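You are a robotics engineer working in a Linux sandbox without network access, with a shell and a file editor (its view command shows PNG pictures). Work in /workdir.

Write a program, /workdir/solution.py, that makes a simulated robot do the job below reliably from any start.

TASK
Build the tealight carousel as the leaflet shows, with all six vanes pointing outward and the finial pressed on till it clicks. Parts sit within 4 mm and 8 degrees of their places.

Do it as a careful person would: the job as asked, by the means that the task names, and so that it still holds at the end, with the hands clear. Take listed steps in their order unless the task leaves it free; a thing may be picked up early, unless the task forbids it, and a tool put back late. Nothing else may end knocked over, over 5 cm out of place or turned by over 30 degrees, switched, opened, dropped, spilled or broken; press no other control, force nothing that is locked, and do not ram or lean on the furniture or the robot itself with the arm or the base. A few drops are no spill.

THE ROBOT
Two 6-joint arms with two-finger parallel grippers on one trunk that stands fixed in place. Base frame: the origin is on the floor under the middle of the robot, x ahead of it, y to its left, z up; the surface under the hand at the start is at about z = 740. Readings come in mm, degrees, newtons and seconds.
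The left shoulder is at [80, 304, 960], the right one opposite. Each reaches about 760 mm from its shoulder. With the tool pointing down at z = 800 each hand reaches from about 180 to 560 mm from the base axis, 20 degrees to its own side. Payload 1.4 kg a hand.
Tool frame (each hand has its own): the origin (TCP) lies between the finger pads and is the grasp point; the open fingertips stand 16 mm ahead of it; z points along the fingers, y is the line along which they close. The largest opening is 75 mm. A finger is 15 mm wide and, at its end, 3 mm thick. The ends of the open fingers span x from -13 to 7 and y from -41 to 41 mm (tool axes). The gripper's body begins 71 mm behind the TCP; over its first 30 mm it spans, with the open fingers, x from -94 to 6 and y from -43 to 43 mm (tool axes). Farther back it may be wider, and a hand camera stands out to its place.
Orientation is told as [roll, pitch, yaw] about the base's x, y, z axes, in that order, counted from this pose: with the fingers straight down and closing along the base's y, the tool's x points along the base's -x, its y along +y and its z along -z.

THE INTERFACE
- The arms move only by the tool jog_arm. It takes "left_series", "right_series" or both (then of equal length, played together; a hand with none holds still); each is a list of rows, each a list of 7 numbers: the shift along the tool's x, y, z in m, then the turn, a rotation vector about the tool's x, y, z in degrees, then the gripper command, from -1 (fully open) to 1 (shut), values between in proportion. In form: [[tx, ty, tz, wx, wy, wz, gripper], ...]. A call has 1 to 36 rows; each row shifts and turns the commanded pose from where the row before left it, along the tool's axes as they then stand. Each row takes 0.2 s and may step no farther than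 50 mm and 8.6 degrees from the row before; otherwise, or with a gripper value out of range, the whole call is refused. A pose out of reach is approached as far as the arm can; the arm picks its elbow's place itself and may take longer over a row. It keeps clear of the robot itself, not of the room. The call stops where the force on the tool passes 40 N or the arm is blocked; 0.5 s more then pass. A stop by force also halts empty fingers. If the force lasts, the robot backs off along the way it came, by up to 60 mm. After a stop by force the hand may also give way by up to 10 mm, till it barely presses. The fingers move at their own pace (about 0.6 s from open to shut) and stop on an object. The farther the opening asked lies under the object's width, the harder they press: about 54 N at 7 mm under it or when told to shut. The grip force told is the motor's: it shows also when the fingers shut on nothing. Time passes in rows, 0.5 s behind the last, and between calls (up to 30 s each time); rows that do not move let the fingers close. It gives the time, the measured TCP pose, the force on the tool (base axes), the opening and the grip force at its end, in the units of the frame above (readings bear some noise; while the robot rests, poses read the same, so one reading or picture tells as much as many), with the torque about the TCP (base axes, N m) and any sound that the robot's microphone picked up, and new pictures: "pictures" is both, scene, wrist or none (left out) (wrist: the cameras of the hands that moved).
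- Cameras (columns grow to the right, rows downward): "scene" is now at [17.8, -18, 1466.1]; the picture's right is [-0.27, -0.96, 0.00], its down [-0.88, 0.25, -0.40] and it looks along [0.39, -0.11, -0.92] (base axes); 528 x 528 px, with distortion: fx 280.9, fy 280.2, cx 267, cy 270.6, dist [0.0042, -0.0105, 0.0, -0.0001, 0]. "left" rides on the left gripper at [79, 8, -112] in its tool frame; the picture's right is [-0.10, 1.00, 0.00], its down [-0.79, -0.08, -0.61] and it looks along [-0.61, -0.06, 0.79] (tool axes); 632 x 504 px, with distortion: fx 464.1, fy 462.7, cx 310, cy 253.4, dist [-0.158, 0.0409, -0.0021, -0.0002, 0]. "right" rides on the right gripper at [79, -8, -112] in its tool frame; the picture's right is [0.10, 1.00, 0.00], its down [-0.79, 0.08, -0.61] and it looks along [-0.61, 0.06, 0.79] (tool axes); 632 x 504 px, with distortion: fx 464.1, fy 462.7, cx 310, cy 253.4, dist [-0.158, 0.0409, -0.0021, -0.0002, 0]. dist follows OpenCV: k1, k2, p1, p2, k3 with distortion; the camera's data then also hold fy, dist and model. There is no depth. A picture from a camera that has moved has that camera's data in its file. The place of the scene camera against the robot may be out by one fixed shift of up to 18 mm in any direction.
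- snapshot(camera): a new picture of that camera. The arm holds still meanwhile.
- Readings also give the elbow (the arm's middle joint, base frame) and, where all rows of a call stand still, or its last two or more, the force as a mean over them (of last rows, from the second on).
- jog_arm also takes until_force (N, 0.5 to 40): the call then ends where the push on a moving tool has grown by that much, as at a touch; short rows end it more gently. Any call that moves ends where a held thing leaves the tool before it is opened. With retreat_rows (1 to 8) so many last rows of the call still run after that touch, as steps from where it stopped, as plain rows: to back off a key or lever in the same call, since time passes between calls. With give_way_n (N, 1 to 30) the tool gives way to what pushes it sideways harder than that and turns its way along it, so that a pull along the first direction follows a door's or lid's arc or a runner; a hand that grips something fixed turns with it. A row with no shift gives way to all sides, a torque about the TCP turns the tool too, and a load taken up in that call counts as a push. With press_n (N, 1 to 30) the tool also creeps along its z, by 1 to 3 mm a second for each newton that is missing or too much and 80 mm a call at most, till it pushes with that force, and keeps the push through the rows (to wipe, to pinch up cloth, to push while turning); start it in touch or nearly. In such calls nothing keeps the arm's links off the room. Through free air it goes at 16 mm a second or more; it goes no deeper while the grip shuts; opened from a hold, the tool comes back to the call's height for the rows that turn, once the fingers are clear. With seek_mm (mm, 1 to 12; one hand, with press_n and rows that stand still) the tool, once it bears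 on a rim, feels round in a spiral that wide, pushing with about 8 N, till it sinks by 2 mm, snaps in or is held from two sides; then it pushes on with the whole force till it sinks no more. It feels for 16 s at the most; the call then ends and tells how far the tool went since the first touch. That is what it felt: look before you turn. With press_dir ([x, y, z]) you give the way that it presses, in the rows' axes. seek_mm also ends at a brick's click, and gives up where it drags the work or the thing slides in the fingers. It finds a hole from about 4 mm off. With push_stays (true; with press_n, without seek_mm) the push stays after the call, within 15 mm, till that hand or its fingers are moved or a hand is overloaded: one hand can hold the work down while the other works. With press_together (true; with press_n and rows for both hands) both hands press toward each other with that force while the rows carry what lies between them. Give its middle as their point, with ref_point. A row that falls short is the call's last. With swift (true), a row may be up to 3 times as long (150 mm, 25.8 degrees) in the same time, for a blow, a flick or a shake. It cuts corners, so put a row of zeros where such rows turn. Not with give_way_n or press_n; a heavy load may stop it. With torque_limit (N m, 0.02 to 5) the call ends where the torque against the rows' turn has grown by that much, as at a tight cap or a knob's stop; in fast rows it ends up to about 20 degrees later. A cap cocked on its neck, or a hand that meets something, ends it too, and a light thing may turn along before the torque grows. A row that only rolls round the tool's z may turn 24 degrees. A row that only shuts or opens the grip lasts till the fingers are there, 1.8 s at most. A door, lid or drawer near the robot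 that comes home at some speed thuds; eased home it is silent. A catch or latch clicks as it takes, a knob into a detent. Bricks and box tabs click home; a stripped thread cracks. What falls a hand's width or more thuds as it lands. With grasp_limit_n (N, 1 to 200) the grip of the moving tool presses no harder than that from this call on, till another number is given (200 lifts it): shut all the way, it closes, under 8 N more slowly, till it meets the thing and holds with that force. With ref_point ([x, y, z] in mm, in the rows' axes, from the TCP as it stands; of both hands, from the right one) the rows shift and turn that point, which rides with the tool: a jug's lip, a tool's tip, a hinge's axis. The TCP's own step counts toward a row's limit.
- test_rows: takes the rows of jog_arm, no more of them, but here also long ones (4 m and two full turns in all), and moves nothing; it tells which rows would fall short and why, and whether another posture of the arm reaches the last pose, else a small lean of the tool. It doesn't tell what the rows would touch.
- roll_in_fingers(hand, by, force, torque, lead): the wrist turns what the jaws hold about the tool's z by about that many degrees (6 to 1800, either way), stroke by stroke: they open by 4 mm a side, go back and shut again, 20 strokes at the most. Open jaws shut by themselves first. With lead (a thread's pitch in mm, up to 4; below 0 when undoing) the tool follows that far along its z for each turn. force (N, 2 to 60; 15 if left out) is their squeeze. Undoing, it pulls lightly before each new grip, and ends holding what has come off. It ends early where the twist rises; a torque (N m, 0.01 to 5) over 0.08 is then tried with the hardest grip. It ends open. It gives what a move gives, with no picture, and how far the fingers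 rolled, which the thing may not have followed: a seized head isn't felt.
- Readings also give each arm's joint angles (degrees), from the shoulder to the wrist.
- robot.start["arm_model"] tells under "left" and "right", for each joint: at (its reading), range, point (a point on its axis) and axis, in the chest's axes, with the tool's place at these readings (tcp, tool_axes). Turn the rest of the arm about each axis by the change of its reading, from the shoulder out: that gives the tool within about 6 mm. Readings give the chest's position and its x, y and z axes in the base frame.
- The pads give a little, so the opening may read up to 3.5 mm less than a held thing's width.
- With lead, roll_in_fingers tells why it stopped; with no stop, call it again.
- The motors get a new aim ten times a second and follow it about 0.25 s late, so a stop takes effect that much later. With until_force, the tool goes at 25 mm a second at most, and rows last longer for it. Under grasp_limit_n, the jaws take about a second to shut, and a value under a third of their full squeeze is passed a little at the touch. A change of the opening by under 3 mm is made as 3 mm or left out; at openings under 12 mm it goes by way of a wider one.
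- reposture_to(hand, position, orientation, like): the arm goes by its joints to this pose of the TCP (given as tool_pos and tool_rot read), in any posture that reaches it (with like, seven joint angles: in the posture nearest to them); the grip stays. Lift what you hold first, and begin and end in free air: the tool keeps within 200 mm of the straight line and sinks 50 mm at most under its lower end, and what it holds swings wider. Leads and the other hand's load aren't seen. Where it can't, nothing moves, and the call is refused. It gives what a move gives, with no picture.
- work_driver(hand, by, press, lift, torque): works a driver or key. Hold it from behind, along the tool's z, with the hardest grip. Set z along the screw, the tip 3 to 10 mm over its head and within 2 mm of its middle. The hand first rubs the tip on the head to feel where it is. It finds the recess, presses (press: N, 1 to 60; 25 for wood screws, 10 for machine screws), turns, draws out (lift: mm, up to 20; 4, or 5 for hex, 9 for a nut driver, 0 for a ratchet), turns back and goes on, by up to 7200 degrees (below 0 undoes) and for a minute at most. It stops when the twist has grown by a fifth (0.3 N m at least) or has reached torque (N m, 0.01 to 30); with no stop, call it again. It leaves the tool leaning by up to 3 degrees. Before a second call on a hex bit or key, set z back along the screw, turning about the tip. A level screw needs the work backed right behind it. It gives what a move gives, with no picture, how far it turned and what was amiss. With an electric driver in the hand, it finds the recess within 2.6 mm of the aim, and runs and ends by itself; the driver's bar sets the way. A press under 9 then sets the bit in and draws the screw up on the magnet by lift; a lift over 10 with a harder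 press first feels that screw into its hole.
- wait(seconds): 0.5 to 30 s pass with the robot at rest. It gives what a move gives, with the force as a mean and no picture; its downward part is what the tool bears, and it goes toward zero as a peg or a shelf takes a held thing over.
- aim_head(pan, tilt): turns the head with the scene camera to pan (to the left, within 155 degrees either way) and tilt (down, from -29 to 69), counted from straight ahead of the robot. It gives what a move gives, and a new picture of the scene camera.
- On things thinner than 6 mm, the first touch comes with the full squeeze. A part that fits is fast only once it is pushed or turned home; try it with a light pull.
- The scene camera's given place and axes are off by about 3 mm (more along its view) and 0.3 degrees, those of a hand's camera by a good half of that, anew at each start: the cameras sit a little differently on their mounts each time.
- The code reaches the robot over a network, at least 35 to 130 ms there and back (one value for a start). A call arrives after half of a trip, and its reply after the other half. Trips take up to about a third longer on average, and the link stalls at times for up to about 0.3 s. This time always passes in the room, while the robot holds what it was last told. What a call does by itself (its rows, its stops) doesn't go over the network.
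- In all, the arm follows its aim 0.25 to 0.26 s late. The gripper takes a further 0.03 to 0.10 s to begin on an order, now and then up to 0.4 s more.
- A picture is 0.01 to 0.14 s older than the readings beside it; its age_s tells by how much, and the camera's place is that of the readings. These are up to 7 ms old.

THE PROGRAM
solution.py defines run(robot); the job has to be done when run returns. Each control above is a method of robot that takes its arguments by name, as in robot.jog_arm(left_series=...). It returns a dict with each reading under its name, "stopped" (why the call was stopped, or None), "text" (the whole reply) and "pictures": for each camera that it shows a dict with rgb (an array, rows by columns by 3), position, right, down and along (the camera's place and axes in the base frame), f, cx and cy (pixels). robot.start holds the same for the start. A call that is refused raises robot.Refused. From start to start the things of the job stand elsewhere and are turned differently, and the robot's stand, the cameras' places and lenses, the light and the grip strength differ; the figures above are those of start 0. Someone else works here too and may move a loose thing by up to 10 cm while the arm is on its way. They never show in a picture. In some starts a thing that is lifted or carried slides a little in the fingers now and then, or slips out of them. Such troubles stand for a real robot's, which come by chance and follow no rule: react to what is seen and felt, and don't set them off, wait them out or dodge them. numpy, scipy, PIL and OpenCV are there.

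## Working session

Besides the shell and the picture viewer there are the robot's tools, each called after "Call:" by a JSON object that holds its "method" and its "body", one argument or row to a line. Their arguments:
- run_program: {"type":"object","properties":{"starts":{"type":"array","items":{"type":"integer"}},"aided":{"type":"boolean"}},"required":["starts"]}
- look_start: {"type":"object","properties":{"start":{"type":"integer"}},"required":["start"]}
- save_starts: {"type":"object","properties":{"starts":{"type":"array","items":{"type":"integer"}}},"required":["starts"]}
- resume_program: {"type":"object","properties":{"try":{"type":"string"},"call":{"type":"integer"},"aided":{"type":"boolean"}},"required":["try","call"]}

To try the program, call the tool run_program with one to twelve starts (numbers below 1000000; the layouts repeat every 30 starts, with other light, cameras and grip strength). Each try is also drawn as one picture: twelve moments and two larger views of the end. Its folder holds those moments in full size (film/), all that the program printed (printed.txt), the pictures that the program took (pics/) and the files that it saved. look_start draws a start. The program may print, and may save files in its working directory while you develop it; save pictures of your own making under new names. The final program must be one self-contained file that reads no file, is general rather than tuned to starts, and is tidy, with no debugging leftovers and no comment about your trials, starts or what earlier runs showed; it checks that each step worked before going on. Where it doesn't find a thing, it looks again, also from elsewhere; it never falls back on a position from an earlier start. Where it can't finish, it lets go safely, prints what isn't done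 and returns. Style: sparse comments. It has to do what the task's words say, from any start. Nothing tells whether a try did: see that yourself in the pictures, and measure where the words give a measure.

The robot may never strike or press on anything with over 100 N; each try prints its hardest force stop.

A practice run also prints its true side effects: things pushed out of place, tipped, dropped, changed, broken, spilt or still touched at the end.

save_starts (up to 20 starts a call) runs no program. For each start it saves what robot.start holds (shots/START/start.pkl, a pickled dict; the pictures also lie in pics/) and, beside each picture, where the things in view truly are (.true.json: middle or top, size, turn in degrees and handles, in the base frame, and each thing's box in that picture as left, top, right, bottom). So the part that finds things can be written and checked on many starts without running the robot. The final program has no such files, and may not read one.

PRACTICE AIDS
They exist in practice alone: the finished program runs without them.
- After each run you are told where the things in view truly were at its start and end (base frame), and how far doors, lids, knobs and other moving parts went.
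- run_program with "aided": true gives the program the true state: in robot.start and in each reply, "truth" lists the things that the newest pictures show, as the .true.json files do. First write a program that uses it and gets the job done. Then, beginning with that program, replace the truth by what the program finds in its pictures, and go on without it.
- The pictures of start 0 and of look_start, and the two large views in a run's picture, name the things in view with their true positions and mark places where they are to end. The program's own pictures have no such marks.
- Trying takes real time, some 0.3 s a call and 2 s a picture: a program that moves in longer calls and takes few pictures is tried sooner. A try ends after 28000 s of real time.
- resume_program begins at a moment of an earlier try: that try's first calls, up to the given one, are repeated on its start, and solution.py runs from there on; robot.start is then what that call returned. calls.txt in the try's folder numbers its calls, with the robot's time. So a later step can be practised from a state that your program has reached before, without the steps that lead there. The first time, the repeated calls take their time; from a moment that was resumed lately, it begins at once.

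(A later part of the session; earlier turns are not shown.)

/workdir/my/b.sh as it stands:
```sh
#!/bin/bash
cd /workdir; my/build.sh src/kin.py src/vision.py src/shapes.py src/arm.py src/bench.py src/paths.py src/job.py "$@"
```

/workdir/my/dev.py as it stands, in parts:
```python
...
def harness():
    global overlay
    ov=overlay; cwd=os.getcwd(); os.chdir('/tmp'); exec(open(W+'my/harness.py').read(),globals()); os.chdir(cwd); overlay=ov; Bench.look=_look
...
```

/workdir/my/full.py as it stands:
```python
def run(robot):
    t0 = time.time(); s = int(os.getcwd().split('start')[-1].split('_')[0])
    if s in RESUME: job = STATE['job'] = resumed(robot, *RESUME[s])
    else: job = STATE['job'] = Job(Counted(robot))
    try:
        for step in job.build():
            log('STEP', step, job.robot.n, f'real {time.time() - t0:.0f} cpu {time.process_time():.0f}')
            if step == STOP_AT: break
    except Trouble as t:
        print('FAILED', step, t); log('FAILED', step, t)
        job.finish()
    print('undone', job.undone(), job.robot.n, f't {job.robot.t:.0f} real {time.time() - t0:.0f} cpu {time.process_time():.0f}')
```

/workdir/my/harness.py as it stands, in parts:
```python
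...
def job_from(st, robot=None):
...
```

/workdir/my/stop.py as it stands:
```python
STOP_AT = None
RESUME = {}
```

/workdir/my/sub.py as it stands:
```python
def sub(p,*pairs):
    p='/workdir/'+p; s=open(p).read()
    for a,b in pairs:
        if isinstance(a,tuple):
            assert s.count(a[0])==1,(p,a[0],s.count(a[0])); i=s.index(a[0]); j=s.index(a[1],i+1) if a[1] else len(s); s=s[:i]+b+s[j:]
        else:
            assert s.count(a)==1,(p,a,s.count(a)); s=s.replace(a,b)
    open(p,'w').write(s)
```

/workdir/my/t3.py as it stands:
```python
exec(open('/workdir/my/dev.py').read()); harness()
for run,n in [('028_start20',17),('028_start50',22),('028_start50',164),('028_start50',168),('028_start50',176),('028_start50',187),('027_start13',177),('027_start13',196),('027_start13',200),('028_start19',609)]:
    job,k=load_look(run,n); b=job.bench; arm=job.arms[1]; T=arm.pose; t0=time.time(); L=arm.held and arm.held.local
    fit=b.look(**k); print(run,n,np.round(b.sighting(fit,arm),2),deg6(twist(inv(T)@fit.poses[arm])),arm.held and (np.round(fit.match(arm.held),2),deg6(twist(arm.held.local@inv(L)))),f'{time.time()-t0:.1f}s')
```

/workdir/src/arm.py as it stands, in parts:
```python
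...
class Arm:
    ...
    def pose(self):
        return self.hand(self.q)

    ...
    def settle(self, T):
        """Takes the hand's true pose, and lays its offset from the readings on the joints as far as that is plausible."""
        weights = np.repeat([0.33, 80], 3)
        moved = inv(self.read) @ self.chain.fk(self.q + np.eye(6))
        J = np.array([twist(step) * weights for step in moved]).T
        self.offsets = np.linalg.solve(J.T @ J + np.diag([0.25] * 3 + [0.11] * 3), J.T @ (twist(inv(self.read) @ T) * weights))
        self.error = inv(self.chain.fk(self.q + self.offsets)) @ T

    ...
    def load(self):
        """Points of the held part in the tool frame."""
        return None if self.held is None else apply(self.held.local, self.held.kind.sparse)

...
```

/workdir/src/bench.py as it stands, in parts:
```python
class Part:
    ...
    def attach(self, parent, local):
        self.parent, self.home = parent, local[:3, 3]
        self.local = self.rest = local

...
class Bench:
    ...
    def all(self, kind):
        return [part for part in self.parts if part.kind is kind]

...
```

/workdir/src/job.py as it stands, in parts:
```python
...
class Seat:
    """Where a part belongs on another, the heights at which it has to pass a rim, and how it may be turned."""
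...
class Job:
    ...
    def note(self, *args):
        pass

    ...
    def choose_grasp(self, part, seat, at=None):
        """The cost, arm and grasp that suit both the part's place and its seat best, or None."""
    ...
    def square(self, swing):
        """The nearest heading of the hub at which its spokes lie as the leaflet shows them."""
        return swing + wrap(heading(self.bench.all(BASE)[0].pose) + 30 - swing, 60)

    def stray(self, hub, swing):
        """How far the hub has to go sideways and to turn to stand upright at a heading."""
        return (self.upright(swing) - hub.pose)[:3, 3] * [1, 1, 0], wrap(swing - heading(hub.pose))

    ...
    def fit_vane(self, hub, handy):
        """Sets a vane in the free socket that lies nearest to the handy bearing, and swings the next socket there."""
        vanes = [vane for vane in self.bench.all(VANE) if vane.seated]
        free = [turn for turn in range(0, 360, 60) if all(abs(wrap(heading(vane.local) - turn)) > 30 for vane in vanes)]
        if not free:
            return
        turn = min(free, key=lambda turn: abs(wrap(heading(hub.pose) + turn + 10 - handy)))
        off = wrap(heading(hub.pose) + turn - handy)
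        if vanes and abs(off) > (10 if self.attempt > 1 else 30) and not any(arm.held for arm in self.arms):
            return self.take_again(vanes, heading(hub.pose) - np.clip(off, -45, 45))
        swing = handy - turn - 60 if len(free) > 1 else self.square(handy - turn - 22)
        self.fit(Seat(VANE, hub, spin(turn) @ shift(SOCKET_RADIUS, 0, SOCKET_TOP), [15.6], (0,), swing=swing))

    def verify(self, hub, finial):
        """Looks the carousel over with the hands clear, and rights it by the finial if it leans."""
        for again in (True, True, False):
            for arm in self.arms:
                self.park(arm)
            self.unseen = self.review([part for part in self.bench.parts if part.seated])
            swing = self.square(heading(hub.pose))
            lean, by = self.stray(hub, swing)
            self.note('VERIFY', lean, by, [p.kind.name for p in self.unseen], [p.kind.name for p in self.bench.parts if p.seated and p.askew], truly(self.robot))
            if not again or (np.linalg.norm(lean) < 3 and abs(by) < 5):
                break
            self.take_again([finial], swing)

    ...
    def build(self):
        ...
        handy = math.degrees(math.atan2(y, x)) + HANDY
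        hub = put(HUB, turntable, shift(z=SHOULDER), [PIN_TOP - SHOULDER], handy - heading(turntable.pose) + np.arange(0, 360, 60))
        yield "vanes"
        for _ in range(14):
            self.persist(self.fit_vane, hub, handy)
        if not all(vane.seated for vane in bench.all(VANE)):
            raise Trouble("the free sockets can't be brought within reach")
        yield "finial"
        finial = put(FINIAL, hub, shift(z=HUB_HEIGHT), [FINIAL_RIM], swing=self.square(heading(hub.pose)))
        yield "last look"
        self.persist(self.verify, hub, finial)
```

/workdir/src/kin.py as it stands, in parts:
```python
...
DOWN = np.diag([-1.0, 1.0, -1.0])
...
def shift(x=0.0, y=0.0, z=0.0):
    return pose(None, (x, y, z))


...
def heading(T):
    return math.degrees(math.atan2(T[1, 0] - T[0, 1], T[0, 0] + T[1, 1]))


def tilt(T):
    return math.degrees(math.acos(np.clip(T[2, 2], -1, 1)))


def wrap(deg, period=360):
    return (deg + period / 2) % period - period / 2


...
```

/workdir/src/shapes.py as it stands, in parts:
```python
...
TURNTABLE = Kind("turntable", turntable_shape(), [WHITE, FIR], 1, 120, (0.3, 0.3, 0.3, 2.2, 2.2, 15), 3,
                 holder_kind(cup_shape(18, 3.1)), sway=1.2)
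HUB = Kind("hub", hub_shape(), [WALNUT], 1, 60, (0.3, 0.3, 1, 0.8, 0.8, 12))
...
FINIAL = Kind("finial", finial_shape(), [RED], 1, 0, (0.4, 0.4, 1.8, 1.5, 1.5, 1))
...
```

```bash
cd /workdir && cat > /tmp/e.py <<'E'
exec(open('/workdir/my/sub.py').read())
sub('src/job.py',
("""    def stray(self, hub, swing):""","""    def drift(self):
        \"\"\"How far the turntable has been dragged round from the way that the leaflet shows it.\"\"\"
        return wrap(heading(self.bench.all(TURNTABLE)[0].pose) - heading(self.bench.axes), 120)

    def trim(self, hub):
        \"\"\"The heading to turn the hub to by the finial, which takes the turntable along.\"\"\"
        now = heading(hub.pose)
        return now + np.clip(self.square(now - self.drift()) - now, -35, 35)

    def stray(self, hub, swing):"""),
("""        swing = handy - turn - 60 if len(free) > 1 else self.square(handy - turn - 22)
""","""        swing = handy - turn - 60 if len(free) > 1 else self.square(handy - turn - 22 - self.drift()) + self.drift()
"""),
("""            swing = self.square(heading(hub.pose))
            lean""","""            swing = self.trim(hub)
            lean"""),
("swing=self.square(heading(hub.pose)))","swing=self.trim(hub))"),
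("self.note('VERIFY', lean, by,","self.note('VERIFY', lean, by, self.drift(),"))
E
python3 /tmp/e.py; cat my/sim_plan.py | head -60
```

```text
exec(open('/workdir/my/dev.py').read()); harness()
class R: pass
for s in [int(a) for a in sys.argv[1:]] or range(30):
    r=R(); r.start=pickle.load(open(W+f'shots/{s}/start.pkl','rb')); job=Job(r); b=job.bench
    truth_map(job,[t for f in glob.glob(W+f'shots/{s}/pics/*.true.json') for t in json.load(open(f))['things']])
    base=b.all(BASE)[0]; tt=b.all(TURNTABLE)[0]; hub=b.all(HUB)[0]; out=[]; t0=time.time()
    x,y,_=base.pose[:3,3]-job.arms[1].chain.foot; sw=math.degrees(math.atan2(y,x))
    steps=[(p,Seat(TEALIGHT,base,shift(*at,SLAB),[6.2])) for p,at in zip(b.all(TEALIGHT),RINGS)]+[(tt,Seat(TURNTABLE,base,shift(0,0,8),[14],(0,120,240)))]
    steps+=[(p,Seat(POST,base,shift(0,y,8),[14])) for p,y in zip(b.all(POST),(-80,80))]+[(b.all(BEAM)[0],Seat(BEAM,base,shift(0,0,162),[84],(0,180))),(hub,Seat(HUB,tt,shift(0,0,193),[45],sw+HANDY-heading(base.pose)+np.arange(0,360,60)))]
    steps+=[(v,Seat(VANE,hub,shift(36,0,16),[15.6],(0,),swing=sw+HANDY-60)) for v in b.all(VANE)]+[(b.all(FINIAL)[0],Seat(FINIAL,hub,shift(0,0,36),[12],swing=sw+HANDY))]
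    for p,seat in steps:
        if p.kind is VANE:
            hub.local=inv(tt.pose)@base.pose@shift(0,0,201)@spin(sw+HANDY-heading(base.pose))
        t1=time.time(); c=job.choose_grasp(p,seat)
        if p.kind in (BEAM,) and c: el=f'(sw{np.degrees(np.arcsin(c[2][2,1])):.0f} d{np.linalg.norm(c[2][:3,3]-[0,round(c[2][1,3]/10)*10,6]):.0f} y{c[2][1,3]:.0f} m{c[1].chain.margin(c[1].joints_for(job.placings(seat,c[2][None])[1,:,0])).max():.0f} {time.time()-t1:.1f}s)'
        out.append(p.kind.name[:1]+(':--' if c is None else f'{c[1].side[0]}{tilt(c[2]@pose(DOWN)):.0f}'+(el if p.kind is BEAM else '')))
        if p.holder: b.parts.append(Part(p.kind.holder,p.pose)); p.holder=None
        p.attach(seat.parent,seat.local@(spin(0) if p.kind is not VANE else shift(-72,0,0)@spin(180)))
    print(s,base.pose[:2,3].round().astype(int),*out,flush=True)
```

```bash
cd /workdir && sed -i 's/- now, -35, 35)/- now, -20, 20)/; s/for again in (True, True, False):/for again in (True, True, True, False):/' src/job.py && sed -i 's/\[12\],swing=sw+HANDY))/[12],swing=sw+HANDY+20))/' my/sim_plan.py && (python3 my/sim_plan.py 0 1 2 4 7 9 12 13 > /tmp/a.txt & python3 my/sim_plan.py 15 19 20 22 24 27 28 29 > /tmp/b.txt; wait; cat /tmp/a.txt /tmp/b.txt)
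```

```text
0 [ 479 -201] tr15 tr15 tr10 tr10 tr45 pr20 pr30 br27(sw25 d10 y-28 m23 0.7s) hr30 vr30 vr30 vr30 vr30 vr30 vr30 fr45
1 [ 466 -201] tr10 tr15 tr10 tr10 tr50 pr20 pr30 br20(sw20 d8 y-19 m21 0.7s) hr30 vr20 vr20 vr20 vr30 vr30 vr30 fr45
2 [ 460 -205] tr10 tr10 tr10 tr10 tr45 pr20 pr30 br20(sw20 d8 y-19 m23 0.8s) hr30 vr20 vr20 vr20 vr25 vr25 vr25 fr45
4 [ 464 -127] tr10 tr25 tr10 tr20 tl45 pr30 pl30 br22(sw-20 d8 y28 m20 0.6s) hr35 vr25 vr25 vr25 vr30 vr30 vr30 f:--
7 [ 460 -205] tr10 tr10 tr10 tr10 tr45 pr20 pr30 br20(sw20 d8 y-19 m23 0.9s) hr30 vr20 vr20 vr20 vr25 vr25 vr25 fr45
9 [ 517 -187] tr20 tr25 tr10 tr20 tr55 pr30 pr40 br25(sw-25 d10 y30 m20 0.3s) hr35 vr35 vr40 vr35 vr40 vr40 vr40 f:--
12 [ 461 -165] tr10 tr15 tr10 tr15 tl50 pr25 pl35 br15(sw15 d6 y-19 m15 0.8s) hr30 vr20 vr20 vr20 vr30 vr30 vr30 fr45
13 [ 513 -204] tr20 tr25 tr10 tr15 tr55 pr25 pr35 br25(sw-25 d10 y30 m21 0.5s) hr35 vr35 vr35 vr35 vr35 vr35 vr35 f:--
15 [ 460 -205] tr10 tr10 tr10 tr10 tr45 pr20 pr30 br20(sw20 d8 y-19 m23 0.8s) hr30 vr20 vr20 vr20 vr25 vr25 vr25 fr45
19 [470 -43] tr20 tr30 tl20 tl10 tl35 pl40 pl20 br27(sw-25 d10 y18 m16 0.7s) hl40 v:-- v:-- v:-- vr40 vr40 vr40 fl45
20 [ 411 -176] tr10 tr25 tr10 tr10 tr45 pr20 pr30 br10(sw10 d4 y-28 m11 0.6s) hr25 v:-- v:-- v:-- vr25 vr25 vr25 fr40
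22 [ 516 -165] tr20 tr30 tr10 tr20 tr60 pr35 pr45 br27(sw-25 d10 y28 m25 0.4s) hr40 vr35 vr40 vr40 vr40 vr40 vr40 f:--
24 [ 517 -179] tr20 tr25 tr10 tr20 tr60 pr30 pr40 br25(sw-25 d10 y20 m20 0.4s) hr35 vr35 vr40 vr40 vr40 vr40 vr40 f:--
27 [ 460 -205] tr10 tr10 tr10 tr10 tr45 pr20 pr30 br20(sw20 d8 y-19 m23 0.7s) hr30 vr20 vr20 vr20 vr25 vr25 vr25 fr45
28 [ 467 -171] tr10 tr15 tr10 tr15 tl50 pr25 pl35 br20(sw20 d8 y-29 m19 0.8s) hr30 vr25 vr25 vr25 vr30 vr30 vr30 fr45
29 [ 460 -205] tr10 tr10 tr10 tr10 tr45 pr20 pr30 br20(sw20 d8 y-19 m23 0.8s) hr30 vr20 vr20 vr20 vr25 vr25 vr25 fr45
```

```bash
cd /workdir && sed -i 's/\[12\],swing=sw+HANDY+20))/[12],swing=sw+HANDY+float(os.environ.get("SW",0))))/' my/sim_plan.py && for s in 0 -20; do (SW=$s python3 my/sim_plan.py 4 9 13 22 24 19 20 | awk '{print $1, $NF}' | xargs echo $s) & done; wait; for s in 10 -10; do (SW=$s python3 my/sim_plan.py 4 9 13 22 24 19 20 | awk '{print $1, $NF}' | xargs echo $s) & done; wait; grep -h GRASP runs/028_start19/out.txt | cut -c1-40 | xargs; echo;  grep -h GRASP runs/028_start20/out.txt | cut -c1-40 | xargs; echo; grep -h GRASP runs/029_start64/out.txt runs/029_start22/out.txt | grep finial
```

```text
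-20 4 f:-- 9 f:-- 13 f:-- 22 f:-- 24 f:-- 19 fl45 20 fr40
0 4 f:-- 9 f:-- 13 f:-- 22 f:-- 24 f:-- 19 fl45 20 fr40
-10 4 f:-- 9 f:-- 13 f:-- 22 f:-- 24 f:-- 19 fl45 20 fr40
10 4 f:-- 9 f:-- 13 f:-- 22 f:-- 24 f:-- 19 fl45 20 fr40
GRASP tealight right 30.0 61.16 [16 t=4 GRASP tealight left 30.0 -38.79 [44 t=1 GRASP tealight left 20.0 -18.85 [75 t=1 GRASP tealight left 10.0 -28.79 [110 t= GRASP turntable left 35.0 -19.13 [140 t GRASP post left 40.0 -20.98 [175 t=415] GRASP post left 20.0 -8.84 [207 t=510] GRASP beam right 17.96 -88.05 [235 t=57 GRASP hub left 40.0 0.77 [314 t=752] GRASP vane right 40.0 0.07 [349 t=835] GRASP vane right 40.0 1.39 [395 t=944] GRASP vane right 40.0 -0.85 [437 t=1042 GRASP vane right 15.0 0.94 [482 t=1151] GRASP vane right 40.0 0.95 [518 t=1226] GRASP vane right 15.0 0.68 [563 t=1343] GRASP vane right 40.0 0.88 [593 t=1412] GRASP vane right 40.0 -2.86 [671 t=1614 GRASP vane right 15.0 0.29 [693 t=1656] GRASP vane right 40.0 0.94 [723 t=1722] GRASP finial left 45.0 -9.95 [772 t=184

GRASP tealight right 0.0 16.95 [14 t=32 GRASP tealight right 10.0 50.23 [23 t=6 GRASP tealight right 25.0 58.85 [51 t=1 GRASP tealight right 10.0 40.64 [82 t=2 GRASP tealight right 10.0 50.63 [113 t= GRASP turntable right 40.0 39.98 [145 t GRASP post right 30.0 69.94 [177 t=440] GRASP post right 15.0 60.17 [205 t=510] GRASP beam right 10.0 -89.59 [237 t=590 GRASP hub right 30.0 20.24 [327 t=774] GRASP vane right 25.0 0.32 [362 t=865] GRASP vane right 25.0 0.47 [398 t=940] GRASP vane right 25.0 -0.44 [441 t=1049 GRASP vane right 10.0 0.4 [489 t=1171] GRASP vane right 20.0 0.36 [518 t=1237] GRASP vane right 10.0 -0.36 [554 t=1325 GRASP vane right 20.0 0.39 [602 t=1427] GRASP vane right 10.0 -1.23 [637 t=1518 GRASP vane right 20.0 0.42 [666 t=1585] GRASP finial right 35.0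 40.04 [704 t=16

 GRASP finial left 25.0 -19.95 [614 t=1634]
 GRASP finial right 30.0 45.16 [641 t=1702]
 GRASP finial left 35.0 -19.49 [680 t=1722]
 GRASP finial right 35.0 44.67 [705 t=1790]
```

```bash
cd /workdir && cat > my/t5.py <<'E'
exec(open('/workdir/my/dev.py').read()); harness()
for run,n in [('029_start22',705),('029_start64',641),('028_start19',772),('028_start20',704)]:
    job=job_from(pickle.load(open(W+f'runs/{run}/state_{n}.pkl','rb'))); b=job.bench; hub=b.all(HUB)[0]; f=b.all(FINIAL)[0]
    for a in job.arms: a.settle(a.pose)
    out=[]
    for d in (-30,-20,-10,0,10,20,30):
        c=job.choose_grasp(f,Seat(FINIAL,hub,shift(z=36),[10.9],swing=heading(hub.pose)+d)); out.append(c and (round(c[0]),c[1].side[0],round(tilt(c[2]@pose(DOWN)))))
    print(run,f.pose[:3,3],job.drift(),out)
    f.attach(hub,shift(z=36)); out=[]
    for d in (-30,-20,-10,0,10,20,30):
        c=job.choose_grasp(f,Seat(FINIAL,hub,shift(z=36),[],(0,),swing=heading(hub.pose)+d)); out.append(c and (round(c[0]),c[1].side[0],round(tilt(c[2]@pose(DOWN)))))
    print('   again',out)
E
python3 my/t5.py
```

```text
029_start22 [372.44  73.69 747.75] -4.122837507158749 [(13, 'r', 35), (13, 'r', 35), (13, 'r', 35), (13, 'r', 35), (13, 'r', 35), (13, 'r', 35), (13, 'r', 35)]
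   again [(10, 'r', 35), (10, 'r', 35), (10, 'r', 35), (10, 'r', 35), (10, 'r', 35), (10, 'r', 35), (10, 'r', 35)]
029_start64 [397.32 108.57 745.83] 25.247995394847862 [(11, 'r', 30), (11, 'r', 30), (11, 'r', 30), (11, 'r', 30), (11, 'r', 30), (11, 'r', 30), (11, 'r', 30)]
   again [(7, 'r', 30), (7, 'r', 30), (7, 'r', 30), (7, 'r', 30), (7, 'r', 30), (7, 'r', 30), (7, 'r', 30)]
028_start19 [588.72 227.65 747.25] -7.891132852636076 [(17, 'l', 45), (17, 'l', 45), (17, 'l', 45), (17, 'l', 45), (17, 'l', 45), (17, 'l', 45), (17, 'l', 45)]
   again [(8, 'r', 35), (8, 'r', 35), (8, 'r', 35), (8, 'r', 35), (8, 'r', 35), (8, 'r', 35), (8, 'r', 35)]
028_start20 [530.21  92.98 749.16] -5.679488551231856 [(17, 'r', 40), (17, 'r', 40), (17, 'r', 40), (17, 'r', 40), (17, 'r', 40), (17, 'r', 40), (17, 'r', 40)]
   again [(5, 'r', 25), (5, 'r', 25), (5, 'r', 25), (5, 'r', 25), (5, 'r', 25), (5, 'r', 25), (5, 'r', 25)]
```

```bash
cd /workdir && sed -i 's/- now, -20, 20)/- now, -30, 30)/; s/for again in (True, True, True, False):/for again in (True, True, False):/' src/job.py && python3 my/t3.py 2>&1 | tail -4 && my/b.sh my/harness.py my/stop.py my/full.py; rm -rf old/src030; cp -r src old/src030; df -h /workdir | tail -1; du -sh runs
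```

```text
027_start13 177 [0. 0.] [ 4.82  5.06  4.07  0.75 -1.09 -0.42] (array([  0.81, 588.  ]), array([14.35, -0.06, 10.34, -0.03, -0.24,  0.1 ])) 9.3s
027_start13 196 [  0.16 139.  ] [-0.17  0.12 -0.26 -0.1  -0.07 -0.01] (array([  0.87, 576.  ]), array([-0.03,  0.  , -0.04, -0.07,  0.  , -0.06])) 6.8s
027_start13 200 [  0.48 317.  ] [ 0.17  1.49 -0.45 -0.   -0.08 -0.14] None 2.4s
028_start19 609 [  0.86 673.  ] [ 1.13  1.85  1.99  1.17  0.3  -0.33] (array([  0.83, 238.  ]), array([ 0.9 , -0.41, -0.83, -0.39, -0.4 , -0.27])) 5.8s
/dev/vda        252G  9.6G   72G  12% /
8.0G	runs
```

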